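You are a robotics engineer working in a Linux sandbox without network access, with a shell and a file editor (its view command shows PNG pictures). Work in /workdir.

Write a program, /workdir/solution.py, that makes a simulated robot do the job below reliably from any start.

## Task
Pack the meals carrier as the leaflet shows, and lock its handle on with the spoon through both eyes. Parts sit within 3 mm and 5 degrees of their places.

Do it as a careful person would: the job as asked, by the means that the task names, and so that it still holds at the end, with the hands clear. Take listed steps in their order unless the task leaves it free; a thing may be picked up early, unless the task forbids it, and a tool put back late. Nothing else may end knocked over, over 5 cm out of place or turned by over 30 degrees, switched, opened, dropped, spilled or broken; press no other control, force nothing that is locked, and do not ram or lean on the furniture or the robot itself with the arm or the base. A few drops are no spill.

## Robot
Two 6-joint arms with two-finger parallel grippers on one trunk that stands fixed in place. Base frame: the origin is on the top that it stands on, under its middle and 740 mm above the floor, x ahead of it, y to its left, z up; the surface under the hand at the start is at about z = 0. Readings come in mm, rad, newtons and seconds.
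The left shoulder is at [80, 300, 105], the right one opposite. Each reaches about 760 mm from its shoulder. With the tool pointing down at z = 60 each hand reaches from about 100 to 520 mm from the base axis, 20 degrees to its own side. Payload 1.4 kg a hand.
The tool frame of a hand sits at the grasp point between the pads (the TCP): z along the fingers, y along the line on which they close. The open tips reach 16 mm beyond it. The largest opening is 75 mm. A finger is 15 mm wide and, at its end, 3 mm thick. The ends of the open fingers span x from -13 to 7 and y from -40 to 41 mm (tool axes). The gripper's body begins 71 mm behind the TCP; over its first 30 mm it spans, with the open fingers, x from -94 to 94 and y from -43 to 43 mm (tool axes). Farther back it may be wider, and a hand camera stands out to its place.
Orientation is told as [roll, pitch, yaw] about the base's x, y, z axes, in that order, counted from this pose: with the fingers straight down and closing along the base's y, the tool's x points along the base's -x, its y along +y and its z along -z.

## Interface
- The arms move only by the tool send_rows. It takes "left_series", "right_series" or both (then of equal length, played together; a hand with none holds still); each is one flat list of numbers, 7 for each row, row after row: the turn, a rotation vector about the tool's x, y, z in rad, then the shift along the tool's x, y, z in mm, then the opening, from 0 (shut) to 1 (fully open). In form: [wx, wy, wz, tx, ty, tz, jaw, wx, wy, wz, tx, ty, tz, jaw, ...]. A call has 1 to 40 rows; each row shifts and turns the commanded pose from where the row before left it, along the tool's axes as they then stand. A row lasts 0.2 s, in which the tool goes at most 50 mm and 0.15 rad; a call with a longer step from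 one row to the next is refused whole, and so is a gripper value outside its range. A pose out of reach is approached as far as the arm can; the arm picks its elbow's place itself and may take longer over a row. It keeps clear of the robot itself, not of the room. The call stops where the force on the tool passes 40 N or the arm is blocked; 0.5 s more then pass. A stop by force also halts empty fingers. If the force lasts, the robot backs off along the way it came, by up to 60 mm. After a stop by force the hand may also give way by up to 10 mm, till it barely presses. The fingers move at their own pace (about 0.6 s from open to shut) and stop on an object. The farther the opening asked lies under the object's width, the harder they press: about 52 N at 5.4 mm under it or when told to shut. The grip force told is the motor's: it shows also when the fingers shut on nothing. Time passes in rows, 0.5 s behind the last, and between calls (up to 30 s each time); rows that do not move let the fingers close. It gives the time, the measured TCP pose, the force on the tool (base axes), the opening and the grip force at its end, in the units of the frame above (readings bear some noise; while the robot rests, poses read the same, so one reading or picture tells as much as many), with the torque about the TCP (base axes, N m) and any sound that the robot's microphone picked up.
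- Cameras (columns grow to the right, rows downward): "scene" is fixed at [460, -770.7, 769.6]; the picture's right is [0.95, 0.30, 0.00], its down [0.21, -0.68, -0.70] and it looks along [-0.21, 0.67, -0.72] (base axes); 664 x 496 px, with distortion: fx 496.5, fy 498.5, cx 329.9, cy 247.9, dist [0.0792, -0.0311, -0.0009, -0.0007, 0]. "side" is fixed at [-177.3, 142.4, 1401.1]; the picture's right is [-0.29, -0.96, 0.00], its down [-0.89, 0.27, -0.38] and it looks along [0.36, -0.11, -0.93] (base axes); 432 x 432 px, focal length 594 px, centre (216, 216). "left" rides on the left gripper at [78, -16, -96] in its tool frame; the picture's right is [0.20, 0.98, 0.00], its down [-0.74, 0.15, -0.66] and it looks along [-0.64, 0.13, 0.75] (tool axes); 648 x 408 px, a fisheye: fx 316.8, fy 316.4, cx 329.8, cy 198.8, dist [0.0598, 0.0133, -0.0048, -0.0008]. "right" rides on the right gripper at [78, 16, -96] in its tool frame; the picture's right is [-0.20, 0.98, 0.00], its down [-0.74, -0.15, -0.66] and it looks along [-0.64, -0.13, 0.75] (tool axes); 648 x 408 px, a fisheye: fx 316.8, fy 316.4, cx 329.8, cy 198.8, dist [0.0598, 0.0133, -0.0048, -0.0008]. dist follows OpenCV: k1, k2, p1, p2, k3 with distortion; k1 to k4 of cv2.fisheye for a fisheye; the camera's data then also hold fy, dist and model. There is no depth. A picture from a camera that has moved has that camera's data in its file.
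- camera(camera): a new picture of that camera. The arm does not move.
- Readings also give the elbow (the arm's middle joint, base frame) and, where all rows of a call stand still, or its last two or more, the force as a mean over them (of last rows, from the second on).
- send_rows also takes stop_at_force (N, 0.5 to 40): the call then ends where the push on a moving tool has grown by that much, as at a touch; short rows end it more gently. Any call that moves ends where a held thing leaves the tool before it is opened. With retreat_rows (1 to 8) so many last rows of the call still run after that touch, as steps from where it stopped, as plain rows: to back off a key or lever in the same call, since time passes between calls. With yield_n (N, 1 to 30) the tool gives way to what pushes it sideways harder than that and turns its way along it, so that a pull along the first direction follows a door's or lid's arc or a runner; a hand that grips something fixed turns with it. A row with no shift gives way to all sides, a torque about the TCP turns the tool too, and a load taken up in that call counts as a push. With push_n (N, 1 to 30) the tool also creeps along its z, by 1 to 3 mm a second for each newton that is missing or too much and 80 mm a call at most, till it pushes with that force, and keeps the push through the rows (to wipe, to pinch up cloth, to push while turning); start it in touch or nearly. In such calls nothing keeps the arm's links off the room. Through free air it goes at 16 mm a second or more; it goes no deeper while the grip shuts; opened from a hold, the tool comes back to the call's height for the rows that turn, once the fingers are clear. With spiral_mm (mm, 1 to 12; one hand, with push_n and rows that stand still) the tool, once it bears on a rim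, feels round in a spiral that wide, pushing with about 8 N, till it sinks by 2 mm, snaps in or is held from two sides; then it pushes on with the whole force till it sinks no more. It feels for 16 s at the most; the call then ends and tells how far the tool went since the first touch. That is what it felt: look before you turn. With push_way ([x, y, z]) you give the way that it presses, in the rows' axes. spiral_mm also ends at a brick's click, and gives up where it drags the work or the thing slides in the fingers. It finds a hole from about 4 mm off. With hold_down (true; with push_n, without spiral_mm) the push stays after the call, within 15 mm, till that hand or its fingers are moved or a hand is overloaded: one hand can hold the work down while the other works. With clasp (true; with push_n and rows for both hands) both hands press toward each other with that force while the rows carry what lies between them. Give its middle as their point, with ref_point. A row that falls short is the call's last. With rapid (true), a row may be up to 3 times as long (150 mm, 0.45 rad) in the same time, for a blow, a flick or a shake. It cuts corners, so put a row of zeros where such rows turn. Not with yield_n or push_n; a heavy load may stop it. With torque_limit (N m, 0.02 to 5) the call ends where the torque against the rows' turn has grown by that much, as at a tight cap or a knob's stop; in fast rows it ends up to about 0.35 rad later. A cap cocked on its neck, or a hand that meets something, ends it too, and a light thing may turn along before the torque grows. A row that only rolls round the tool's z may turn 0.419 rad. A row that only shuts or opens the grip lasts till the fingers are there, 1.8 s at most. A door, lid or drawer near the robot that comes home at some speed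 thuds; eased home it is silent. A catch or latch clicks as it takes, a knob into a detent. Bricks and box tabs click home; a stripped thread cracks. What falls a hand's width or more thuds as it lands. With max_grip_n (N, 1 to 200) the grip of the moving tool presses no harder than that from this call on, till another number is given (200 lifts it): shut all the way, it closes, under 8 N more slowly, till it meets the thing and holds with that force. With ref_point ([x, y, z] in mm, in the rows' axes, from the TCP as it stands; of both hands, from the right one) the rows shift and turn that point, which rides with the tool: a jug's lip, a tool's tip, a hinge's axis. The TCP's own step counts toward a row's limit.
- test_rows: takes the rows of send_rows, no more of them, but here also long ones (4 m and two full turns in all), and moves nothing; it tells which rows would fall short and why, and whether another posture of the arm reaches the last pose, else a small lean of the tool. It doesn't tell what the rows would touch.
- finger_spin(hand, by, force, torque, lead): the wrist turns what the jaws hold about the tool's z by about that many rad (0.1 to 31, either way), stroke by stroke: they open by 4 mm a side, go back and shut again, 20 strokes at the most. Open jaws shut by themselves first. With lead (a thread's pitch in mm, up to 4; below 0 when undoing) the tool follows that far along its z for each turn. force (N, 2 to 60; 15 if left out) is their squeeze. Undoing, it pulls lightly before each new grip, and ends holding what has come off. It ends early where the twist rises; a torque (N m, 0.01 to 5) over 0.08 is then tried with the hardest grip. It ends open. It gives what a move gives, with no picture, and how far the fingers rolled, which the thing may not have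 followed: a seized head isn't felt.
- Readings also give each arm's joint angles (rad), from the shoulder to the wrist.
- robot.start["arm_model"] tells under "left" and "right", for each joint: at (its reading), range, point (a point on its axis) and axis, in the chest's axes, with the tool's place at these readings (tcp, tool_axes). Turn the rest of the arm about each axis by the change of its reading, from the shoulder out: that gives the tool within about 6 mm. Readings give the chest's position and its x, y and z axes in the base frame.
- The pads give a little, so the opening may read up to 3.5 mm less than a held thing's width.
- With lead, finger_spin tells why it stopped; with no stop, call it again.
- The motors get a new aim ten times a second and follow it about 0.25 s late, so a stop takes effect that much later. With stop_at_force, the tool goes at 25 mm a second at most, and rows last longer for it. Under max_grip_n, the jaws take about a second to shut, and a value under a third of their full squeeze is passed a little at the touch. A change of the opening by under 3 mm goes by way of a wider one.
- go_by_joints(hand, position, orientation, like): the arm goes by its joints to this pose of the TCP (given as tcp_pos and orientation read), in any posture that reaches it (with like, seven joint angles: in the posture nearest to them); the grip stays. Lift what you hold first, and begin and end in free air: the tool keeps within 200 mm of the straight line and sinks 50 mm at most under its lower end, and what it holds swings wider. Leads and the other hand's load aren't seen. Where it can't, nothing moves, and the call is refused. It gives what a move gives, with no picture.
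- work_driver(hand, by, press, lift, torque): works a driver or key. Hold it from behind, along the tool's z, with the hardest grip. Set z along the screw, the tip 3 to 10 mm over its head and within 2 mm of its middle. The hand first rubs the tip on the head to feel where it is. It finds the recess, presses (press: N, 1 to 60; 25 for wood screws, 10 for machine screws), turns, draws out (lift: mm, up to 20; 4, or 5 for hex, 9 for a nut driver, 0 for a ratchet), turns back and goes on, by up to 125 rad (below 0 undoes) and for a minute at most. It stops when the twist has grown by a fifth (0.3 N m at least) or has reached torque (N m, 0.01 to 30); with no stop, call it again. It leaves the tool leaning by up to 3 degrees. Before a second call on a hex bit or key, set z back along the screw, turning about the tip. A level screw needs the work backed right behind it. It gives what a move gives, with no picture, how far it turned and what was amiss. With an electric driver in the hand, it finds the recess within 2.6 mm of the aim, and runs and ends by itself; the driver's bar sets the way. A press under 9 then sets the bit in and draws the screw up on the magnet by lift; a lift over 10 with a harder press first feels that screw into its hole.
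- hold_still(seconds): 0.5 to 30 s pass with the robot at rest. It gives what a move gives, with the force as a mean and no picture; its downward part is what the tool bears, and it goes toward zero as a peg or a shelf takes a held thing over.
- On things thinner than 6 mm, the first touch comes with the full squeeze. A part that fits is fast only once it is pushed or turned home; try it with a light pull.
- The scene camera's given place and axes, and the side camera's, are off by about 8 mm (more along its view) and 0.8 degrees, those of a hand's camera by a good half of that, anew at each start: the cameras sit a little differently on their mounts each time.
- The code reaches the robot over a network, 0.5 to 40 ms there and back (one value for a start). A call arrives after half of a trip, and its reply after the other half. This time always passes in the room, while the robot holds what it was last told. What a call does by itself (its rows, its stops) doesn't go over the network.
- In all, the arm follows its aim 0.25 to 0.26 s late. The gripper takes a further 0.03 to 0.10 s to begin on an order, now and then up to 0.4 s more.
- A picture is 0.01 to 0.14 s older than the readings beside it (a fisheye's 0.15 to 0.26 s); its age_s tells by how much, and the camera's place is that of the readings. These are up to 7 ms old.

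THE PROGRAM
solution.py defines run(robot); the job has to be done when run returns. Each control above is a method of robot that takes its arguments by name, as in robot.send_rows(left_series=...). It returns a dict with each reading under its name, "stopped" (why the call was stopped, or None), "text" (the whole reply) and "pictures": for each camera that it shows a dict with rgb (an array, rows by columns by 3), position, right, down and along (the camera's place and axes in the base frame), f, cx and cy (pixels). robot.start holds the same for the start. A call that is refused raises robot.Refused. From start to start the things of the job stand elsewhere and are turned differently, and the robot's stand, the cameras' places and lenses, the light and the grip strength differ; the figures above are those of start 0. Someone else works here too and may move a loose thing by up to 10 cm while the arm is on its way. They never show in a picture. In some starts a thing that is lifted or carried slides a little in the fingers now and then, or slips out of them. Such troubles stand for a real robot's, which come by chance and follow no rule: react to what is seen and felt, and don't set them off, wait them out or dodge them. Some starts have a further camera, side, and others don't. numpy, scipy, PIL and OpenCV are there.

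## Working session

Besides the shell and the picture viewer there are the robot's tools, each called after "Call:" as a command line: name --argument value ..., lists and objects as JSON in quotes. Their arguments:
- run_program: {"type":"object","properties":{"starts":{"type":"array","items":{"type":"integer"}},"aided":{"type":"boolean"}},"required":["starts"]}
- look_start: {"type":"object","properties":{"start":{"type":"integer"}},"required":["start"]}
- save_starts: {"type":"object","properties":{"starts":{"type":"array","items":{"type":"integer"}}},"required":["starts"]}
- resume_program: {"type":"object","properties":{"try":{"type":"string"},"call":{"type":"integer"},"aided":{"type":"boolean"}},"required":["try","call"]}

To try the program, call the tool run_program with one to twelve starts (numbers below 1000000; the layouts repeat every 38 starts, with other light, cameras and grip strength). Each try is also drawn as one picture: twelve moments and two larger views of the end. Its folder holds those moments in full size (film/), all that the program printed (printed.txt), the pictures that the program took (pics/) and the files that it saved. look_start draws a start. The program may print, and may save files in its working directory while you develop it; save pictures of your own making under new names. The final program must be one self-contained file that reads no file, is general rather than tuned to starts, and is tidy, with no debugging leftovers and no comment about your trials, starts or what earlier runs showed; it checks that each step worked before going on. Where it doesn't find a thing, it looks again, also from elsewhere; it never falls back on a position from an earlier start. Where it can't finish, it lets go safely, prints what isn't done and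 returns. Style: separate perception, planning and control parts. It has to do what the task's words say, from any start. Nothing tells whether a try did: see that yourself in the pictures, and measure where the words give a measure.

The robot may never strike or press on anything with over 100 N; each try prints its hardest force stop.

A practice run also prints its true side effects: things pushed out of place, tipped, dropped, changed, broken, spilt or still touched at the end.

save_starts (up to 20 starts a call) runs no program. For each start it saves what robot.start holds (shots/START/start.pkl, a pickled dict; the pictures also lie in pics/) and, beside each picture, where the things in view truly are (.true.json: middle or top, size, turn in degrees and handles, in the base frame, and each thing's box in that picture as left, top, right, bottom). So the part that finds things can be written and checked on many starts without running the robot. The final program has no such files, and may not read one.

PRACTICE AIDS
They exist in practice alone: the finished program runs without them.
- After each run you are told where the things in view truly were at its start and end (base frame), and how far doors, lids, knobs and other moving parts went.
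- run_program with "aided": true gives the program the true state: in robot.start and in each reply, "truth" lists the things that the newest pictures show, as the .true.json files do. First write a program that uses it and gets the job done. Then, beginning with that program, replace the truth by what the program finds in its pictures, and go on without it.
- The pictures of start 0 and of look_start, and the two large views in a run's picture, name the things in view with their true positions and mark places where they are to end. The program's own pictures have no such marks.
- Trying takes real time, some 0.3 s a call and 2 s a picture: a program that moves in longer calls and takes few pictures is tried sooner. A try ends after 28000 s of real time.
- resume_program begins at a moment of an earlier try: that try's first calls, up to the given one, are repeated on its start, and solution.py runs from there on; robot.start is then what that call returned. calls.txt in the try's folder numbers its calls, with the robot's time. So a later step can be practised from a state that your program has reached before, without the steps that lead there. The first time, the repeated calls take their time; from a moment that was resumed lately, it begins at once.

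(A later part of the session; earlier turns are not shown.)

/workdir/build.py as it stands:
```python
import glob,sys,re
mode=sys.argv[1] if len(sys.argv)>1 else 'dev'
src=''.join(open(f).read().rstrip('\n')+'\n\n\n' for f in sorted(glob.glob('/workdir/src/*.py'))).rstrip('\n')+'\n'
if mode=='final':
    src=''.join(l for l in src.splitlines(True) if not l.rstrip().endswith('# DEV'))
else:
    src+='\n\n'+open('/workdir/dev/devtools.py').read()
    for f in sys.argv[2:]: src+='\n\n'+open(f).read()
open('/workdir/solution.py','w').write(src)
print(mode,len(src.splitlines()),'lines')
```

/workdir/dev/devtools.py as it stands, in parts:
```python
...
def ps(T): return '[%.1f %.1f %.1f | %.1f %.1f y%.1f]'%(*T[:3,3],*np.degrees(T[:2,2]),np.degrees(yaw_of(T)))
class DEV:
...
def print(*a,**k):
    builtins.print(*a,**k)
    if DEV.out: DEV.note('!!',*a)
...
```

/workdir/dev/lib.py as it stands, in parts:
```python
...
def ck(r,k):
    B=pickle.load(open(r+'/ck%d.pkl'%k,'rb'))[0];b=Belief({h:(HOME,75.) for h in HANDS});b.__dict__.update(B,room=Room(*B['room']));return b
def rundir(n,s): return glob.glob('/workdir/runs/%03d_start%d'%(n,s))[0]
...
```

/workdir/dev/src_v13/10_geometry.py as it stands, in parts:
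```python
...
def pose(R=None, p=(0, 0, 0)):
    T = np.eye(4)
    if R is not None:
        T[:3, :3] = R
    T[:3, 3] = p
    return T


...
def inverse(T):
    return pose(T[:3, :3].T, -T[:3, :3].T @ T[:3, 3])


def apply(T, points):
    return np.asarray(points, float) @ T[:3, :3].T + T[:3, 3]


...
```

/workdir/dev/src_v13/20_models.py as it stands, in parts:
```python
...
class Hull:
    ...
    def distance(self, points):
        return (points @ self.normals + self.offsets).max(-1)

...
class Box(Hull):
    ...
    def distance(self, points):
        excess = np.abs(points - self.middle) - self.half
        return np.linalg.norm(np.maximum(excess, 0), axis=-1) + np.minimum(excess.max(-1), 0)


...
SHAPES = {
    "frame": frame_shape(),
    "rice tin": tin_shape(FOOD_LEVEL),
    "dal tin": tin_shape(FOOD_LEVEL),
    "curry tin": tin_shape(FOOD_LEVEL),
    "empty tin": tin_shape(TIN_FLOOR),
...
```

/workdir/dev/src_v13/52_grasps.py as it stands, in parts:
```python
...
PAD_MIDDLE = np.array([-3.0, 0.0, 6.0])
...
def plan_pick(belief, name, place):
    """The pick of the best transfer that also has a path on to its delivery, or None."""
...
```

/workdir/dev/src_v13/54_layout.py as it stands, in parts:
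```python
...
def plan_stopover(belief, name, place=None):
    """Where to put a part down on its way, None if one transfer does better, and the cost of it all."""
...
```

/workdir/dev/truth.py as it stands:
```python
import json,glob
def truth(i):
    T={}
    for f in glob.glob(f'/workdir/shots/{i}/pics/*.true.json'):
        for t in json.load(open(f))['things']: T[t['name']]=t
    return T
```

Call:
run_program --starts '[218,219,220,222,223,224,225,226,227,228,229,230]' --aided true

```text
start 218: the program ran to its end; ended at 867 s after 671 calls; force stops 0; side effects: none; picture: runs/033_start218/film.png
truly, at the start (base frame, mm): carrier frame middle [199.0, -30.0, 110.0], turned -176.0 degrees; boiled rice tin middle [239.0, 122.0, 24.0], turned -72.0 degrees; dal tin middle [183.0, -181.0, 24.0], turned -62.0 degrees; chicken curry tin middle [258.0, 386.0, 24.0], turned -81.0 degrees; empty tin middle [343.0, -331.0, 24.0], turned 100.0 degrees; pickle cup middle [369.0, -155.0, 14.0], turned 53.0 degrees; carrier lid middle [475.0, 318.0, 12.0], turned -172.0 degrees; carrier handle middle [412.0, 47.0, 30.0], turned -105.0 degrees; locking spoon middle [442.0, -253.0, 24.0], turned -90.0 degrees; spoon rest middle [442.0, -251.0, 12.0], turned -90.0 degrees; leaflet middle [627.0, -108.0, 133.0], turned -103.0 degrees
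truly, at the end (base frame, mm): carrier frame middle [340.0, 241.0, 110.0], turned -111.0 degrees; boiled rice tin middle [340.0, 241.0, 29.0], turned 26.0 degrees; dal tin middle [341.0, 240.0, 71.0], turned 56.0 degrees; chicken curry tin middle [341.0, 241.0, 113.0], turned -113.0 degrees; empty tin middle [341.0, 240.0, 155.0], turned -173.0 degrees; pickle cup middle [341.0, 240.0, 149.0], turned 92.0 degrees; carrier lid middle [341.0, 241.0, 185.0], turned -153.0 degrees; carrier handle middle [341.0, 240.0, 227.0], turned -111.0 degrees; locking spoon middle [332.0, 223.0, 201.0], turned -111.0 degrees; spoon rest middle [442.0, -251.0, 12.0], turned -90.0 degrees; leaflet middle [627.0, -108.0, 133.0], turned -103.0 degrees
The carrier is packed and locked.
END t=868 real 1867 cpu 187 pics 163 calls 671

start 219: the program ran to its end; ended at 885 s after 673 calls; force stops 0; side effects: none; picture: runs/033_start219/film.png
truly, at the start (base frame, mm): carrier frame middle [180.0, -118.0, 110.0], turned -163.0 degrees; boiled rice tin middle [134.0, 137.0, 24.0], turned -110.0 degrees; dal tin middle [414.0, -127.0, 24.0], turned 100.0 degrees; chicken curry tin middle [288.0, 344.0, 24.0], turned 44.0 degrees; empty tin middle [281.0, -436.0, 24.0], turned 123.0 degrees; pickle cup middle [198.0, -268.0, 14.0], turned -26.0 degrees; carrier lid middle [539.0, 232.0, 12.0], turned 60.0 degrees; carrier handle middle [373.0, 40.0, 30.0], turned 103.0 degrees; locking spoon middle [452.0, -349.0, 24.0], turned -101.0 degrees; spoon rest middle [452.0, -347.0, 12.0], turned -101.0 degrees; leaflet middle [622.0, -110.0, 133.0], turned -91.0 degrees
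truly, at the end (base frame, mm): carrier frame middle [291.0, 191.0, 110.0], turned -124.0 degrees; boiled rice tin middle [291.0, 191.0, 29.0], turned -24.0 degrees; dal tin middle [292.0, 191.0, 71.0], turned 167.0 degrees; chicken curry tin middle [292.0, 191.0, 113.0], turned 140.0 degrees; empty tin middle [292.0, 190.0, 155.0], turned -137.0 degrees; pickle cup middle [292.0, 190.0, 149.0], turned 81.0 degrees; carrier lid middle [292.0, 190.0, 185.0], turned 36.0 degrees; carrier handle middle [292.0, 191.0, 227.0], turned 56.0 degrees; locking spoon middle [280.0, 174.0, 201.0], turned -124.0 degrees; spoon rest middle [452.0, -347.0, 12.0], turned -101.0 degrees; leaflet middle [622.0, -110.0, 133.0], turned -91.0 degrees
The carrier is packed and locked.
END t=885 real 1810 cpu 204 pics 164 calls 673

start 220: the program ran to its end; ended at 991 s after 783 calls; force stops 0; side effects: none; picture: runs/033_start220/film.png
truly, at the start (base frame, mm): carrier frame middle [229.0, -174.0, 110.0], turned 145.0 degrees; boiled rice tin middle [156.0, -6.0, 24.0], turned 120.0 degrees; dal tin middle [241.0, -335.0, 24.0], turned -105.0 degrees; chicken curry tin middle [264.0, 234.0, 24.0], turned -100.0 degrees; empty tin middle [226.0, -536.0, 24.0], turned 119.0 degrees; pickle cup middle [455.0, -119.0, 14.0], turned -34.0 degrees; carrier lid middle [501.0, 268.0, 12.0], turned -33.0 degrees; carrier handle middle [330.0, -27.0, 30.0], turned 2.0 degrees; locking spoon middle [431.0, -358.0, 24.0], turned -99.0 degrees; spoon rest middle [431.0, -356.0, 12.0], turned -99.0 degrees; leaflet middle [628.0, -222.0, 133.0], turned -89.0 degrees
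truly, at the end (base frame, mm): carrier frame middle [423.0, 78.0, 110.0], turned -128.0 degrees; boiled rice tin middle [424.0, 78.0, 29.0], turned 31.0 degrees; dal tin middle [424.0, 77.0, 71.0], turned 5.0 degrees; chicken curry tin middle [424.0, 77.0, 113.0], turned -38.0 degrees; empty tin middle [423.0, 77.0, 155.0], turned -162.0 degrees; pickle cup middle [424.0, 77.0, 149.0], turned -2.0 degrees; carrier lid middle [424.0, 77.0, 185.0], turned -71.0 degrees; carrier handle middle [424.0, 77.0, 227.0], turned 52.0 degrees; locking spoon middle [410.0, 62.0, 201.0], turned -128.0 degrees; spoon rest middle [431.0, -356.0, 12.0], turned -99.0 degrees; leaflet middle [628.0, -222.0, 133.0], turned -89.0 degrees
REPLY t=290.1 stopped in row 14 (right hand): the held thing left the tool; the commanded pose is now the measured one {'heard': 'thud', 'stopped in row 14 (right hand)': 'the held thing left the tool; the commanded pose is now the measured one'}
Setback: the right arm stopped: stopped in row 14 (right hand): the held thing left the tool; the commanded pose is now the measured one
REPLY t=337.4 stopped in row 2 (left hand): the held thing left the tool; the commanded pose is now the measured one {'stopped in row 2 (left hand)': 'the held thing left the tool; the commanded pose is now the measured one'}
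Setback: the left arm stopped: stopped in row 2 (left hand): the held thing left the tool; the commanded pose is now the measured one
REPLY t=528.0 stopped in row 2 (right hand): the held thing left the tool; the commanded pose is now the measured one {'stopped in row 2 (right hand)': 'the held thing left the tool; the commanded pose is now the measured one'}
Setback: the right arm stopped: stopped in row 2 (right hand): the held thing left the tool; the commanded pose is now the measured one
The carrier is packed and locked.
END t=991 real 1922 cpu 202 pics 192 calls 783

start 222: the program ran to its end; ended at 814 s after 635 calls; force stops 0; side effects: none; picture: runs/033_start222/film.png
truly, at the start (base frame, mm): carrier frame middle [188.0, 99.0, 110.0], turned -72.0 degrees; boiled rice tin middle [188.0, 274.0, 24.0], turned -96.0 degrees; dal tin middle [186.0, -128.0, 24.0], turned 108.0 degrees; chicken curry tin middle [326.0, 405.0, 24.0], turned 88.0 degrees; empty tin middle [326.0, -365.0, 24.0], turned -117.0 degrees; pickle cup middle [623.0, -202.0, 14.0], turned 164.0 degrees; carrier lid middle [528.0, 439.0, 12.0], turned -36.0 degrees; carrier handle middle [388.0, 182.0, 30.0], turned 174.0 degrees; locking spoon middle [405.0, -168.0, 24.0], turned -103.0 degrees; spoon rest middle [405.0, -166.0, 12.0], turned -103.0 degrees; leaflet middle [613.0, 113.0, 133.0], turned -92.0 degrees; dough roll middle [170.0, -640.0, 37.0], turned -90.0 degrees; steel saucer middle [170.0, -640.0, 6.0], turned -90.0 degrees
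truly, at the end (base frame, mm): carrier frame middle [302.0, 59.0, 110.0], turned -133.0 degrees; boiled rice tin middle [303.0, 59.0, 29.0], turned -97.0 degrees; dal tin middle [302.0, 59.0, 71.0], turned 75.0 degrees; chicken curry tin middle [303.0, 59.0, 113.0], turned -14.0 degrees; empty tin middle [302.0, 58.0, 155.0], turned -39.0 degrees; pickle cup middle [302.0, 59.0, 149.0], turned -148.0 degrees; carrier lid middle [302.0, 58.0, 185.0], turned -90.0 degrees; carrier handle middle [302.0, 60.0, 227.0], turned -133.0 degrees; locking spoon middle [289.0, 46.0, 201.0], turned -133.0 degrees; spoon rest middle [405.0, -166.0, 12.0], turned -103.0 degrees; leaflet middle [613.0, 113.0, 133.0], turned -92.0 degrees
The carrier is packed and locked.
END t=814 real 1700 cpu 164 pics 155 calls 635

start 223: the program ran to its end; ended at 897 s after 661 calls; force stops 0; side effects: none; picture: runs/033_start223/film.png
truly, at the start (base frame, mm): carrier frame middle [414.0, 198.0, 110.0], turned -93.0 degrees; boiled rice tin middle [282.0, 40.0, 24.0], turned 105.0 degrees; dal tin middle [181.0, -182.0, 24.0], turned 86.0 degrees; chicken curry tin middle [265.0, 291.0, 24.0], turned 102.0 degrees; empty tin middle [291.0, -387.0, 24.0], turned -89.0 degrees; pickle cup middle [319.0, -202.0, 14.0], turned -80.0 degrees; carrier lid middle [455.0, 378.0, 12.0], turned -44.0 degrees; carrier handle middle [440.0, -24.0, 30.0], turned -59.0 degrees; locking spoon middle [461.0, -282.0, 24.0], turned -94.0 degrees; spoon rest middle [462.0, -280.0, 12.0], turned -94.0 degrees; leaflet middle [647.0, -42.0, 133.0], turned -86.0 degrees
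truly, at the end (base frame, mm): carrier frame middle [180.0, 121.0, 110.0], turned -86.0 degrees; boiled rice tin middle [180.0, 121.0, 29.0], turned 58.0 degrees; dal tin middle [179.0, 121.0, 71.0], turned 60.0 degrees; chicken curry tin middle [180.0, 120.0, 113.0], turned 46.0 degrees; empty tin middle [179.0, 120.0, 155.0], turned 37.0 degrees; pickle cup middle [179.0, 121.0, 149.0], turned -6.0 degrees; carrier lid middle [180.0, 121.0, 185.0], turned -120.0 degrees; carrier handle middle [180.0, 122.0, 227.0], turned -86.0 degrees; locking spoon middle [181.0, 101.0, 201.0], turned -86.0 degrees; spoon rest middle [462.0, -280.0, 12.0], turned -94.0 degrees
Setback: the frame does not show where it should be
Setback: the frame does not show where it should be
The carrier is packed and locked.
END t=897 real 1841 cpu 194 pics 168 calls 661

start 224: the program ran to its end; ended at 1056 s after 730 calls; force stops 0; side effects: none; picture: runs/033_start224/film.png
truly, at the start (base frame, mm): carrier frame middle [185.0, 80.0, 110.0], turned -108.0 degrees; boiled rice tin middle [228.0, 246.0, 24.0], turned -99.0 degrees; dal tin middle [328.0, -79.0, 24.0], turned 88.0 degrees; chicken curry tin middle [290.0, 428.0, 24.0], turned 137.0 degrees; empty tin middle [151.0, -112.0, 24.0], turned 9.0 degrees; pickle cup middle [331.0, 40.0, 14.0], turned -150.0 degrees; carrier lid middle [585.0, 441.0, 12.0], turned 101.0 degrees; carrier handle middle [419.0, 218.0, 30.0], turned -74.0 degrees; locking spoon middle [380.0, -251.0, 24.0], turned -66.0 degrees; spoon rest middle [380.0, -249.0, 12.0], turned -66.0 degrees; leaflet middle [632.0, 127.0, 133.0], turned -97.0 degrees; dough roll middle [170.0, -640.0, 37.0], turned -90.0 degrees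; steel saucer middle [170.0, -640.0, 6.0], turned -90.0 degrees
truly, at the end (base frame, mm): carrier frame middle [185.0, 80.0, 110.0], turned -108.0 degrees; boiled rice tin middle [186.0, 79.0, 29.0], turned -68.0 degrees; dal tin middle [185.0, 79.0, 71.0], turned 121.0 degrees; chicken curry tin middle [184.0, 80.0, 113.0], turned -2.0 degrees; empty tin middle [184.0, 80.0, 155.0], turned 1.0 degrees; pickle cup middle [184.0, 80.0, 149.0], turned -39.0 degrees; carrier lid middle [184.0, 79.0, 185.0], turned 52.0 degrees; carrier handle middle [185.0, 79.0, 227.0], turned -108.0 degrees; locking spoon middle [179.0, 62.0, 201.0], turned -108.0 degrees; spoon rest middle [380.0, -249.0, 12.0], turned -66.0 degrees; leaflet middle [632.0, 127.0, 133.0], turned -97.0 degrees
REPLY t=436.6 stopped in row 12 (right hand): the held thing left the tool; the commanded pose is now the measured one {'heard': 'thud', 'stopped in row 12 (right hand)': 'the held thing left the tool; the commanded pose is now the measured one'}
Setback: the right arm stopped: stopped in row 12 (right hand): the held thing left the tool; the commanded pose is now the measured one
Setback: the cup does not show where it should be
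Setback: the cup has yet to be seen upright
REPLY t=716.8 stopped in row 2 (left hand): the held thing left the tool; the commanded pose is now the measured one {'stopped in row 2 (left hand)': 'the held thing left the tool; the commanded pose is now the measured one'}
Setback: the left arm stopped: stopped in row 2 (left hand): the held thing left the tool; the commanded pose is now the measured one
The carrier is packed and locked.
END t=1056 real 1968 cpu 251 pics 179 calls 730

start 225: the program ran to its end; ended at 1397 s after 974 calls; force stops 0; side effects: none; picture: runs/033_start225/film.png
truly, at the start (base frame, mm): carrier frame middle [237.0, 7.0, 110.0], turned 39.0 degrees; boiled rice tin middle [197.0, 180.0, 24.0], turned -82.0 degrees; dal tin middle [219.0, -211.0, 24.0], turned 143.0 degrees; chicken curry tin middle [315.0, 370.0, 24.0], turned -83.0 degrees; empty tin middle [333.0, -434.0, 24.0], turned 137.0 degrees; pickle cup middle [390.0, -107.0, 14.0], turned -52.0 degrees; carrier lid middle [471.0, 310.0, 12.0], turned -1.0 degrees; carrier handle middle [414.0, 72.0, 30.0], turned 103.0 degrees; locking spoon middle [446.0, -280.0, 24.0], turned -94.0 degrees; spoon rest middle [446.0, -278.0, 12.0], turned -94.0 degrees; leaflet middle [620.0, -77.0, 133.0], turned -82.0 degrees
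truly, at the end (base frame, mm): carrier frame middle [299.0, 97.0, 110.0], turned 79.0 degrees; boiled rice tin middle [300.0, 99.0, 29.0], turned -131.0 degrees; dal tin middle [299.0, 98.0, 71.0], turned -138.0 degrees; chicken curry tin middle [300.0, 98.0, 113.0], turned -164.0 degrees; empty tin middle [299.0, 97.0, 155.0], turned -135.0 degrees; pickle cup middle [299.0, 97.0, 149.0], turned 85.0 degrees; carrier lid middle [300.0, 97.0, 185.0], turned -12.0 degrees; carrier handle middle [298.0, 97.0, 227.0], turned 79.0 degrees; locking spoon middle [296.0, 79.0, 201.0], turned -101.0 degrees; spoon rest middle [446.0, -278.0, 12.0], turned -94.0 degrees; leaflet middle [620.0, -77.0, 133.0], turned -82.0 degrees
Setback: the cup does not show where it should be
REPLY t=528.5 stopped in row 13 (left hand): the held thing left the tool; the commanded pose is now the measured one {'heard': 'thud', 'stopped in row 13 (left hand)': 'the held thing left the tool; the commanded pose is now the measured one'}
Setback: the left arm stopped: stopped in row 13 (left hand): the held thing left the tool; the commanded pose is now the measured one
Setback: the cup has yet to be seen upright
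Setback: the cup has yet to be seen upright
REPLY t=799.4 stopped in row 2 (left hand): the held thing left the tool; the commanded pose is now the measured one {'stopped in row 2 (left hand)': 'the held thing left the tool; the commanded pose is now the measured one'}
Setback: the left arm stopped: stopped in row 2 (left hand): the held thing left the tool; the commanded pose is now the measured one
Setback: the cup has yet to be seen upright
Setback: the cup has yet to be seen upright
The carrier is packed and locked.
END t=1397 real 2557 cpu 328 pics 232 calls 974

start 226: the program ran to its end; ended at 905 s after 671 calls; force stops 0; side effects: none; picture: runs/033_start226/film.png
truly, at the start (base frame, mm): carrier frame middle [370.0, -53.0, 110.0], turned -11.0 degrees; boiled rice tin middle [124.0, 130.0, 24.0], turned 61.0 degrees; dal tin middle [147.0, -158.0, 24.0], turned 179.0 degrees; chicken curry tin middle [230.0, 351.0, 24.0], turned 66.0 degrees; empty tin middle [231.0, -308.0, 24.0], turned -156.0 degrees; pickle cup middle [185.0, -4.0, 14.0], turned 30.0 degrees; carrier lid middle [485.0, 301.0, 12.0], turned -36.0 degrees; carrier handle middle [324.0, 126.0, 30.0], turned 125.0 degrees; locking spoon middle [375.0, -333.0, 24.0], turned -104.0 degrees; spoon rest middle [376.0, -331.0, 12.0], turned -104.0 degrees; leaflet middle [606.0, -83.0, 133.0], turned -88.0 degrees
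truly, at the end (base frame, mm): carrier frame middle [410.0, -31.0, 110.0], turned 44.0 degrees; boiled rice tin middle [411.0, -30.0, 29.0], turned -47.0 degrees; dal tin middle [410.0, -31.0, 71.0], turned -158.0 degrees; chicken curry tin middle [410.0, -31.0, 113.0], turned -84.0 degrees; empty tin middle [410.0, -30.0, 155.0], turned -93.0 degrees; pickle cup middle [410.0, -30.0, 149.0], turned 17.0 degrees; carrier lid middle [410.0, -31.0, 185.0], turned -82.0 degrees; carrier handle middle [410.0, -31.0, 227.0], turned 44.0 degrees; locking spoon middle [395.0, -44.0, 201.0], turned -136.0 degrees; spoon rest middle [376.0, -331.0, 12.0], turned -104.0 degrees; leaflet middle [606.0, -83.0, 133.0], turned -88.0 degrees
Setback: the frame does not show where it should be
REPLY t=414.9 stopped in row 2 (left hand): the held thing left the tool; the commanded pose is now the measured one {'stopped in row 2 (left hand)': 'the held thing left the tool; the commanded pose is now the measured one'}
Setback: the left arm stopped: stopped in row 2 (left hand): the held thing left the tool; the commanded pose is now the measured one
The carrier is packed and locked.
END t=905 real 1789 cpu 220 pics 167 calls 671

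start 227: the program ran to its end; ended at 980 s after 776 calls; force stops 0; side effects: none; picture: runs/033_start227/film.png
truly, at the start (base frame, mm): carrier frame middle [227.0, 69.0, 110.0], turned 24.0 degrees; boiled rice tin middle [196.0, 274.0, 24.0], turned -103.0 degrees; dal tin middle [208.0, -100.0, 24.0], turned -171.0 degrees; chicken curry tin middle [310.0, 458.0, 24.0], turned -12.0 degrees; empty tin middle [313.0, -323.0, 24.0], turned 179.0 degrees; pickle cup middle [367.0, -47.0, 14.0], turned 49.0 degrees; carrier lid middle [519.0, 411.0, 12.0], turned 49.0 degrees; carrier handle middle [449.0, 196.0, 30.0], turned -91.0 degrees; locking spoon middle [430.0, -204.0, 24.0], turned -107.0 degrees; spoon rest middle [430.0, -202.0, 12.0], turned -107.0 degrees; leaflet middle [627.0, 10.0, 133.0], turned -82.0 degrees; dough roll middle [170.0, -640.0, 37.0], turned -90.0 degrees; steel saucer middle [170.0, -640.0, 6.0], turned -90.0 degrees
truly, at the end (base frame, mm): carrier frame middle [289.0, 97.0, 110.0], turned 66.0 degrees; boiled rice tin middle [291.0, 98.0, 29.0], turned 83.0 degrees; dal tin middle [290.0, 98.0, 71.0], turned -155.0 degrees; chicken curry tin middle [290.0, 98.0, 113.0], turned -115.0 degrees; empty tin middle [290.0, 97.0, 155.0], turned -136.0 degrees; pickle cup middle [291.0, 97.0, 149.0], turned 25.0 degrees; carrier lid middle [291.0, 98.0, 185.0], turned 15.0 degrees; carrier handle middle [289.0, 97.0, 227.0], turned -113.0 degrees; locking spoon middle [282.0, 80.0, 201.0], turned -113.0 degrees; spoon rest middle [430.0, -202.0, 12.0], turned -107.0 degrees
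Setback: the handle has moved
Setback: the handle does not show where it should be
Setback: no hand can bring the handle to its place
Setback: something is in the way of the right hand
Setback: something is in the way of the left hand
Setback: something is in the way of the right hand
Setback: something is in the way of the right hand
The carrier is packed and locked.
END t=980 real 1826 cpu 174 pics 186 calls 776

start 228: the program ran to its end; ended at 822 s after 662 calls; force stops 0; side effects: none; picture: runs/033_start228/film.png
truly, at the start (base frame, mm): carrier frame middle [371.0, -35.0, 110.0], turned 102.0 degrees; boiled rice tin middle [214.0, 61.0, 24.0], turned -127.0 degrees; dal tin middle [121.0, -113.0, 24.0], turned -22.0 degrees; chicken curry tin middle [224.0, 294.0, 24.0], turned -15.0 degrees; empty tin middle [338.0, -280.0, 24.0], turned -126.0 degrees; pickle cup middle [319.0, -446.0, 14.0], turned 176.0 degrees; carrier lid middle [549.0, 278.0, 12.0], turned 17.0 degrees; carrier handle middle [403.0, 197.0, 30.0], turned 65.0 degrees; locking spoon middle [459.0, -272.0, 24.0], turned -86.0 degrees; spoon rest middle [459.0, -270.0, 12.0], turned -86.0 degrees; leaflet middle [630.0, -40.0, 133.0], turned -90.0 degrees
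truly, at the end (base frame, mm): carrier frame middle [382.0, 19.0, 110.0], turned 65.0 degrees; boiled rice tin middle [383.0, 20.0, 29.0], turned 147.0 degrees; dal tin middle [383.0, 20.0, 71.0], turned 33.0 degrees; chicken curry tin middle [383.0, 19.0, 113.0], turned -131.0 degrees; empty tin middle [382.0, 19.0, 155.0], turned -81.0 degrees; pickle cup middle [383.0, 20.0, 149.0], turned -99.0 degrees; carrier lid middle [382.0, 19.0, 185.0], turned -8.0 degrees; carrier handle middle [383.0, 19.0, 227.0], turned 65.0 degrees; locking spoon middle [373.0, 2.0, 201.0], turned -114.0 degrees; spoon rest middle [459.0, -270.0, 12.0], turned -86.0 degrees
The carrier is packed and locked.
END t=822 real 1769 cpu 171 pics 166 calls 662

start 229: the program ran to its end; ended at 896 s after 693 calls; force stops 0; side effects: none; picture: runs/033_start229/film.png
truly, at the start (base frame, mm): carrier frame middle [180.0, 26.0, 110.0], turned 91.0 degrees; boiled rice tin middle [215.0, 178.0, 24.0], turned 148.0 degrees; dal tin middle [283.0, -133.0, 24.0], turned 118.0 degrees; chicken curry tin middle [337.0, 398.0, 24.0], turned 114.0 degrees; empty tin middle [293.0, -356.0, 24.0], turned 169.0 degrees; pickle cup middle [352.0, 61.0, 14.0], turned 14.0 degrees; carrier lid middle [532.0, 424.0, 12.0], turned -85.0 degrees; carrier handle middle [396.0, 232.0, 30.0], turned -94.0 degrees; locking spoon middle [453.0, -152.0, 24.0], turned -99.0 degrees; spoon rest middle [454.0, -150.0, 12.0], turned -99.0 degrees; leaflet middle [631.0, 61.0, 133.0], turned -87.0 degrees; dough roll middle [170.0, -640.0, 37.0], turned -90.0 degrees; steel saucer middle [170.0, -640.0, 6.0], turned -90.0 degrees
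truly, at the end (base frame, mm): carrier frame middle [369.0, 30.0, 110.0], turned 53.0 degrees; boiled rice tin middle [370.0, 30.0, 29.0], turned 89.0 degrees; dal tin middle [369.0, 30.0, 71.0], turned 141.0 degrees; chicken curry tin middle [370.0, 29.0, 113.0], turned 7.0 degrees; empty tin middle [370.0, 30.0, 155.0], turned -139.0 degrees; pickle cup middle [370.0, 29.0, 149.0], turned 26.0 degrees; carrier lid middle [370.0, 29.0, 185.0], turned -133.0 degrees; carrier handle middle [370.0, 30.0, 227.0], turned -127.0 degrees; locking spoon middle [356.0, 14.0, 201.0], turned -127.0 degrees; spoon rest middle [454.0, -150.0, 12.0], turned -99.0 degrees
Setback: the frame does not show where it should be
The carrier is packed and locked.
END t=896 real 1897 cpu 197 pics 167 calls 693

start 230: the program ran to its end; ended at 769 s after 599 calls; force stops 0; side effects: none; picture: runs/033_start230/film.png
truly, at the start (base frame, mm): carrier frame middle [273.0, 127.0, 110.0], turned -177.0 degrees; boiled rice tin middle [289.0, 277.0, 24.0], turned -86.0 degrees; dal tin middle [132.0, -43.0, 24.0], turned -157.0 degrees; chicken curry tin middle [418.0, 299.0, 24.0], turned 6.0 degrees; empty tin middle [293.0, -207.0, 24.0], turned -86.0 degrees; pickle cup middle [301.0, -69.0, 14.0], turned -142.0 degrees; carrier lid middle [352.0, 544.0, 12.0], turned 22.0 degrees; carrier handle middle [441.0, 145.0, 30.0], turned -74.0 degrees; locking spoon middle [434.0, -180.0, 24.0], turned -96.0 degrees; spoon rest middle [435.0, -178.0, 12.0], turned -96.0 degrees; leaflet middle [650.0, 38.0, 133.0], turned -88.0 degrees
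truly, at the end (base frame, mm): carrier frame middle [133.0, 148.0, 110.0], turned -99.0 degrees; boiled rice tin middle [133.0, 147.0, 29.0], turned -15.0 degrees; dal tin middle [132.0, 147.0, 71.0], turned -125.0 degrees; chicken curry tin middle [133.0, 147.0, 113.0], turned -94.0 degrees; empty tin middle [132.0, 147.0, 155.0], turned -25.0 degrees; pickle cup middle [132.0, 148.0, 149.0], turned -100.0 degrees; carrier lid middle [132.0, 147.0, 185.0], turned -97.0 degrees; carrier handle middle [132.0, 147.0, 227.0], turned -99.0 degrees; locking spoon middle [129.0, 128.0, 201.0], turned -99.0 degrees; spoon rest middle [435.0, -178.0, 12.0], turned -96.0 degrees
The carrier is packed and locked.
END t=769 real 1634 cpu 174 pics 147 calls 599
```

```bash
cd /workdir && python build.py final
```

```text
final 2633 lines
```

```bash
cd /workdir && grep -n '!!\|ERRAND\|FOUND\|== ck' runs/033_start227/trace.txt | cut -d: -f2- | awk '$1>560' | cut -c1-330 | sed 's/rice.*handl/ handl/'; echo; grep '!!\|ERRAND\|FOUND' runs/033_start225/trace.txt | awk '$1>480 && $1<1200' | sed 's/frame(.* cup/ cup/; s/lid(.*missing/missing/' | cut -c1-110
```

```text
 564 == ck6 call 432
 564 ERRAND lid seat
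 625 == ck7 call 487
 625 ERRAND handle seat
 632 !! Setback: the handle has moved
 632 == ck8 call 490
 632 ERRAND handle seat
 634 !! Setback: the handle does not show where it should be
 634 == ck9 call 492
 634 FOUND frame(290,99,66)~3  handl(430,108,88)~2 spoon(430,-204,-107)~0 rest(431,-202,72)~1 leafl(628,9,-82)~2 missing []
 634 ERRAND handle seat
 634 !! Setback: no hand can bring the handle to its place
 634 == ck10 call 494
 634 FOUND frame(291,99,66)~3  handl(431,108,88)~2 spoon(430,-204,-107)~1 rest(431,-202,72)~1 leafl(628,9,-82)~2 missing []
 634 ERRAND handle seat
 651 !! Setback: something is in the way of the right hand
 651 == ck11 call 507
 655 ERRAND handle [375.0 262.4 0.0 | 0.0 0.0 y118.9]
 672 !! Setback: something is in the way of the left hand
 672 == ck12 call 523
 676 ERRAND handle seat
 692 !! Setback: something is in the way of the right hand
 692 == ck13 call 539
 697 ERRAND handle seat
 706 !! Setback: something is in the way of the right hand
 706 == ck14 call 554
 711 ERRAND handle [375.0 262.4 0.0 | 0.0 0.0 y119.2]
 772 == ck15 call 617
 772 ERRAND handle seat
 829 == ck16 call 668
 829 ERRAND spoon seat
 980 !! The carrier is packed and locked.
 980 !! END t=980 real 1826 cpu 174 pics 186 calls 776

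 483 !! Setback: the cup does not show where it should be
 502 FOUND  cup(293,-126,0)~0 missing []
 502 ERRAND cup seat
 528 !! REPLY t=528.5 stopped in row 13 (left hand): the held thing left the tool; the commanded pose is now t
 528 !! Setback: the left arm stopped: stopped in row 13 (left hand): the held thing left the tool; the comman
 575 FOUND  cup(393,-17,-101)~1 missing []
 575 ERRAND cup [282.6 -108.0 30.3 | 51.1 -20.5 y158.1]
 662 !! Setback: the cup has yet to be seen upright
 704 FOUND  cup(260,-31,52)~14 missing []
 704 ERRAND cup [165.5 54.0 11.3 | -1.4 32.3 y92.4]
 772 !! Setback: the cup has yet to be seen upright
 772 FOUND  cup(242,-53,0)~2 missing []
 772 ERRAND cup seat
 799 !! REPLY t=799.4 stopped in row 2 (left hand): the held thing left the tool; the commanded pose is now th
 799 !! Setback: the left arm stopped: stopped in row 2 (left hand): the held thing left the tool; the command
 844 FOUND  cup(144,-92,64)~4 missing []
 844 ERRAND cup [322.0 -56.9 30.3 | 23.4 49.9 y-115.1]
 920 !! Setback: the cup has yet to be seen upright
 969 FOUND  cup(210,-113,-63)~14 missing []
 969 ERRAND cup [334.4 -133.0 11.3 | 31.1 9.0 y16.2]
1031 !! Setback: the cup has yet to be seen upright
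1031 FOUND  cup(214,-75,0)~1 missing []
1031 ERRAND cup seat
1093 ERRAND lid seat
1151 ERRAND handle seat
```

```bash
cd /workdir && export OMP_NUM_THREADS=1 OPENBLAS_NUM_THREADS=1; dev/tr 33 227 634 772 2 | grep -v ' frame \| leaflet\| spoon\| rest \|FOUND' | cut -c1-100 | awk '$1<735'; cat > dev/t.py <<'E'
exec(open('/workdir/dev/lib.py').read())
DEV.quiet=True
r=rundir(33,227)
for k in (10,11,12,13,14):
    b=ck(r,k);b.parent['handle']=None
    H=b.pose('handle');print(k,ps(H),'leaf gap',SHAPES['leaflet'].distance(apply(inverse(b.pose('leaflet'))@H,SHAPES['handle'].points)).min().round(),'frame',np.linalg.norm((H-b.pose('frame'))[:2,3]).round(),b.strays)
    spot=plan_stopover(b,'handle')[0];p=plan_pick(b,'handle',spot);T=p.way[-1]@p.grasp.grip
    print('  ',p.hand,'cost %.1f'%p.cost,p.grasp.width,p.grasp.opening,'pads',apply(p.grasp.grip,PAD_MIDDLE),'z',T[:3,2],'y',T[:3,1],'up',(p.way[0]-p.way[1])[:3,3])
E
python dev/t.py
```

```text
 634 #121 l handle n88 sup 0.06 z2.9 d 3.2/0.3 W[444.7 168.3 -1.0 | 0.1 -0.3 y88.6] 
 634 !! Setback: the handle does not show where it should be
 634 == ck9 call 492
 634 guess handle s0.13 (462,189) m0.00
 634 guess handle s0.11 (432,108) m0.74
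 634 ERRAND handle seat
 634 !! Setback: no hand can bring the handle to its place
 634 == ck10 call 494
 634 guess handle s0.13 (447,114) m0.76
 634 ERRAND handle seat
 645 #126 r handle n118 sup 0.95 z2.0 d 2.7/0.6 W[431.4 109.9 -0.1 | 0.1 -0.0 y88.9] 
 646 step r 14 S [-0.4 0.4 0.8] miss [ 0.1 1.2 -0.8] turn 3
 647 step r 14 S [ 0. -0. -1.] miss [ 0.2 -1. -0.5] turn 2
 648 step r 14 S [ 0. -0. -1.] miss [-0.5 0.5 1.6] turn 3
 649 step r 14 S [ 0. -0. -1.] miss [ 0.8 -0.6 -0.1] turn 5
 649 #127 r handle n116 sup 0.96 z1.0 d 0.6/0.2 W[430.4 109.5 -0.0 | 0.0 -0.0 y88.9] 
 650 step r 14 S [-0. -0. -1.] miss [-1.3 -0.6 -2.5] turn 3
 651 step r 14 S [-0. -0. -1.] miss [ -0.4 -3.8 -14.4] turn 44
 651 !! Setback: something is in the way of the right hand
 651 == ck11 call 507
 652 step r 14 S [-0. 0. 1.] miss [-0.3 -1.5 -2.8] turn 18
 653 step r 14 S [-0. 0. 1.] miss [1.5 0.1 6.2] turn 19
 654 step r 14 S [-0. 0. 1.] miss [-0.1 -0.2 1.7] turn 5
 654 step r 14 S [-0. 0. 1.] miss [-0.5 0.8 0.5] turn 5
 655 step r 14 S [-0. 0. 1.] miss [ 0.4 -0.7 1.2] turn 4
 655 ERRAND handle [375.0 262.4 0.0 | 0.0 0.0 y118.9]
 666 #128 l handle n117 sup 0.95 z3.5 d 4.0/0.8 W[430.2 108.7 0.1 | -0.0 0.1 y89.1] 
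 667 step l 14 S [-0.6 -0.5 0.6] miss [ 0.5 -0.1 2.1] turn 6
 668 step l 14 S [ 0. 0. -1.] miss [-0.4 -0.9 -2.3] turn 5
 669 step l 14 S [ 0. 0. -1.] miss [0.3 0.4 0.4] turn 4
 670 step l 14 S [ 0. 0. -1.] miss [ 0.3 0.8 -0.6] turn 6
 670 #129 l handle n116 sup 0.95 z2.4 d 0.9/0.3 W[430.3 108.3 -0.1 | -0.0 0.1 y89.3] 
 671 step l 14 S [ 0. -0. -1.] miss [-0.4 -0.5 -0.4] turn 3
 672 step l 14 S [ 0. -0. -1.] miss [ -1.1 2.8 -13. ] turn 33
 672 !! Setback: something is in the way of the left hand
 672 == ck12 call 523
 673 step l 14 S [-0. 0. 1.] miss [ 0.9 0.7 -1.3] turn 10
 674 step l 14 S [-0. 0. 1.] miss [ 0.5 0.2 -0.2] turn 7
 674 step l 14 S [-0. 0. 1.] miss [0.1 0.5 1. ] turn 3
 675 step l 14 S [-0. 0. 1.] miss [-0.2 0. 1.1] turn 4
 676 step l 14 S [-0. 0. 1.] miss [-0.4 0.2 1.5] turn 5
 676 ERRAND handle seat
 686 #130 r handle n118 sup 0.97 z2.3 d 3.3/0.6 W[430.2 108.6 0.0 | -0.0 -0.1 y89.2] 
 687 step r 14 S [-0.6 0.1 0.8] miss [-0.2 -0.6 0.5] turn 3
 688 step r 14 S [ 0. -0. -1.] miss [-0.2 0.8 -2.1] turn 5
 689 step r 14 S [ 0. -0. -1.] miss [1.2 0.3 0.5] turn 3
 690 step r 14 S [ 0. -0. -1.] miss [-0.2 0.3 -1.1] turn 4
 690 #131 r handle n116 sup 0.97 z2.4 d 1.6/0.3 W[429.8 108.4 0.0 | 0.0 -0.1 y89.1] 
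 691 step r 14 S [ 0. -0. -1.] miss [ 0.3 -0.8 -1.8] turn 8
 692 step r 14 S [ 0. -0. -1.] miss [ -1. -2.7 -14.6] turn 38
 692 !! Setback: something is in the way of the right hand
 692 == ck13 call 539
 693 step r 14 S [-0. 0. 1.] miss [ 0.8 -1.4 -2.9] turn 17
 694 step r 14 S [-0. 0. 1.] miss [2.2 0.7 5.6] turn 20
 695 step r 14 S [-0. 0. 1.] miss [0.4 0.1 2. ] turn 6
 696 step r 14 S [-0. 0. 1.] miss [-0.9 0.9 2.5] turn 7
 697 step r 14 S [-0. 0. 1.] miss [-0.8 -0. -0.5] turn 5
 697 ERRAND handle seat
 700 #132 r handle n117 sup 0.93 z4.3 d 3.2/0.5 W[429.7 108.0 -0.3 | 0.0 0.0 y89.3] 
 701 step r 14 S [-0.5 -0.8 0.2] miss [ 0.2 -0. -1.5] turn 5
 702 step r 14 S [ 0. 0. -1.] miss [ 0.7 0.4 -0.2] turn 4
 703 step r 14 S [ 0. 0. -1.] miss [ 0.8 -0.1 1. ] turn 5
 704 step r 14 S [ 0. 0. -1.] miss [ 1.2 -0.3 -0.5] turn 8
 704 #133 r handle n112 sup 0.94 z2.6 d 2.6/0.5 W[429.2 108.1 -0.1 | 0.0 -0.0 y89.2] 
 705 step r 14 S [-0.1 -0. -1. ] miss [ 0.5 1.1 -0. ] turn 9
 706 step r 14 S [-0.1 -0. -1. ] miss [ 0.8 -1.8 -5.5] turn 25
 706 step r 14 S [-0.1 -0. -1. ] miss [ -0.3 -2. -14. ] turn 39
 706 !! Setback: something is in the way of the right hand
 706 == ck14 call 554
 707 step r 14 S [-0. -0. 1.] miss [ 0.9 -1.1 -2. ] turn 19
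 708 step r 14 S [-0. -0. 1.] miss [0.1 1. 4.1] turn 12
 709 step r 14 S [-0. -0. 1.] miss [-1. 1.1 5.4] turn 11
 710 step r 14 S [-0. -0. 1.] miss [ 0.6 -0.3 4.4] turn 11
 711 step r 14 S [-0. -0. 1.] miss [-0.7 0.6 1.5] turn 5
 711 ERRAND handle [375.0 262.4 0.0 | 0.0 0.0 y119.2]
 721 #134 l handle n119 sup 0.93 z3.8 d 5.7/1.0 W[429.1 108.0 -0.1 | 0.0 0.0 y89.2] 
 722 step l 14 S [-0.7 -0.4 0.6] miss [ 0.1 -0.7 1.8] turn 6
 723 step l 14 S [ 0. 0. -1.] miss [ 0.7 0. -1.4] turn 3
 724 step l 14 S [ 0. 0. -1.] miss [-0. 0.3 -1.6] turn 3
 725 step l 14 S [ 0. 0. -1.] miss [-0.2 -0.3 -0.7] turn 2
 725 #135 l handle n118 sup 0.92 z3.5 d 3.0/0.6 W[428.8 107.7 -0.2 | 0.0 0.0 y89.3] 
 726 step l 14 S [-0. -0. -1.] miss [ 1.4 0.6 -0.4] turn 4
 727 step l 14 S [-0. -0. -1.] miss [-0.1 -0.3 -1.7] turn 4
 728 step l 14 S [-0. -0. -1.] miss [ 0.1 1.2 -5. ] turn 11
 729 step l 7 S [ 0. 0. -1.] miss [ 0.3 -0.4 3.4] turn 15
 730 step l 7 S [ 0. 0. -1.] miss [ 0.1 0.4 -0.2] turn 6
 730 #136 l handle n92 sup 0.95 z1.4 d 6.5/0.3 W[426.3 101.5 -0.0 | -0.0 -0.0 y89.1] DIST1.0
 730 gate [ 5.8 -2.1 0.4] 9
 731 step l 14 P [-0.1 -0.4 0.9] miss [-0.3 -0.4 3.1] turn 3
 732 step l 14 P [-0.1 -0.4 0.9] miss [ 0.1 -0.2 3.6] turn 5
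 733 step l 7 S [ 0. 0. -1.] miss [-0.3 -0.8 1.3] turn 5
 734 step l 7 S [ 0. 0. -1.] miss [ 0.2 -0. 1. ] turn 2
 734 #137 l handle n94 sup 0.95 z0.9 d 0.7/0.1 W[426.2 101.0 -0.0 | -0.0 -0.0 y89.2] 
 734 gate [ 0.7 -0.1 -0.8] 1
10 [430.8 108.7 0.0 | 0.0 0.0 y88.6] leaf gap 49.0 frame 140.0 {'handle'}
   right cost 5.1 16 28 pads [ 0.  0. 49.] z [ 0.02  0.87 -0.5 ] y [0.01 0.5  0.87] up [ 0.  0. 78.]
11 [430.4 109.6 0.0 | 0.0 0.0 y88.9] leaf gap 48.0 frame 140.0 {'handle'}
   left cost 4.4 16 28 pads [ 0.    0.   50.58] z [ 0.16 -0.86 -0.49] y [ 0.01  0.5  -0.87] up [ 0.  0. 78.]
12 [430.4 108.5 0.0 | 0.0 0.0 y89.2] leaf gap 49.0 frame 140.0 {'handle'}
   right cost 6.0 16 28 pads [ 0.  0. 49.] z [ 0.01  0.87 -0.5 ] y [0.01 0.5  0.87] up [ 0.  0. 78.]
13 [429.8 108.5 0.0 | 0.0 0.0 y89.1] leaf gap 50.0 frame 139.0 {'handle'}
   right cost 6.0 16 28 pads [ 0.    0.   49.54] z [-0.16  0.86 -0.49] y [0.01 0.5  0.87] up [ 0.  0. 78.]
14 [429.3 108.2 0.0 | 0.0 0.0 y89.2] leaf gap 50.0 frame 139.0 {'handle'}
   left cost 4.7 16 28 pads [ 0.  0. 49.] z [-0.01 -0.74 -0.67] y [ 0.01  0.67 -0.74] up [ 0.  0. 78.]
```

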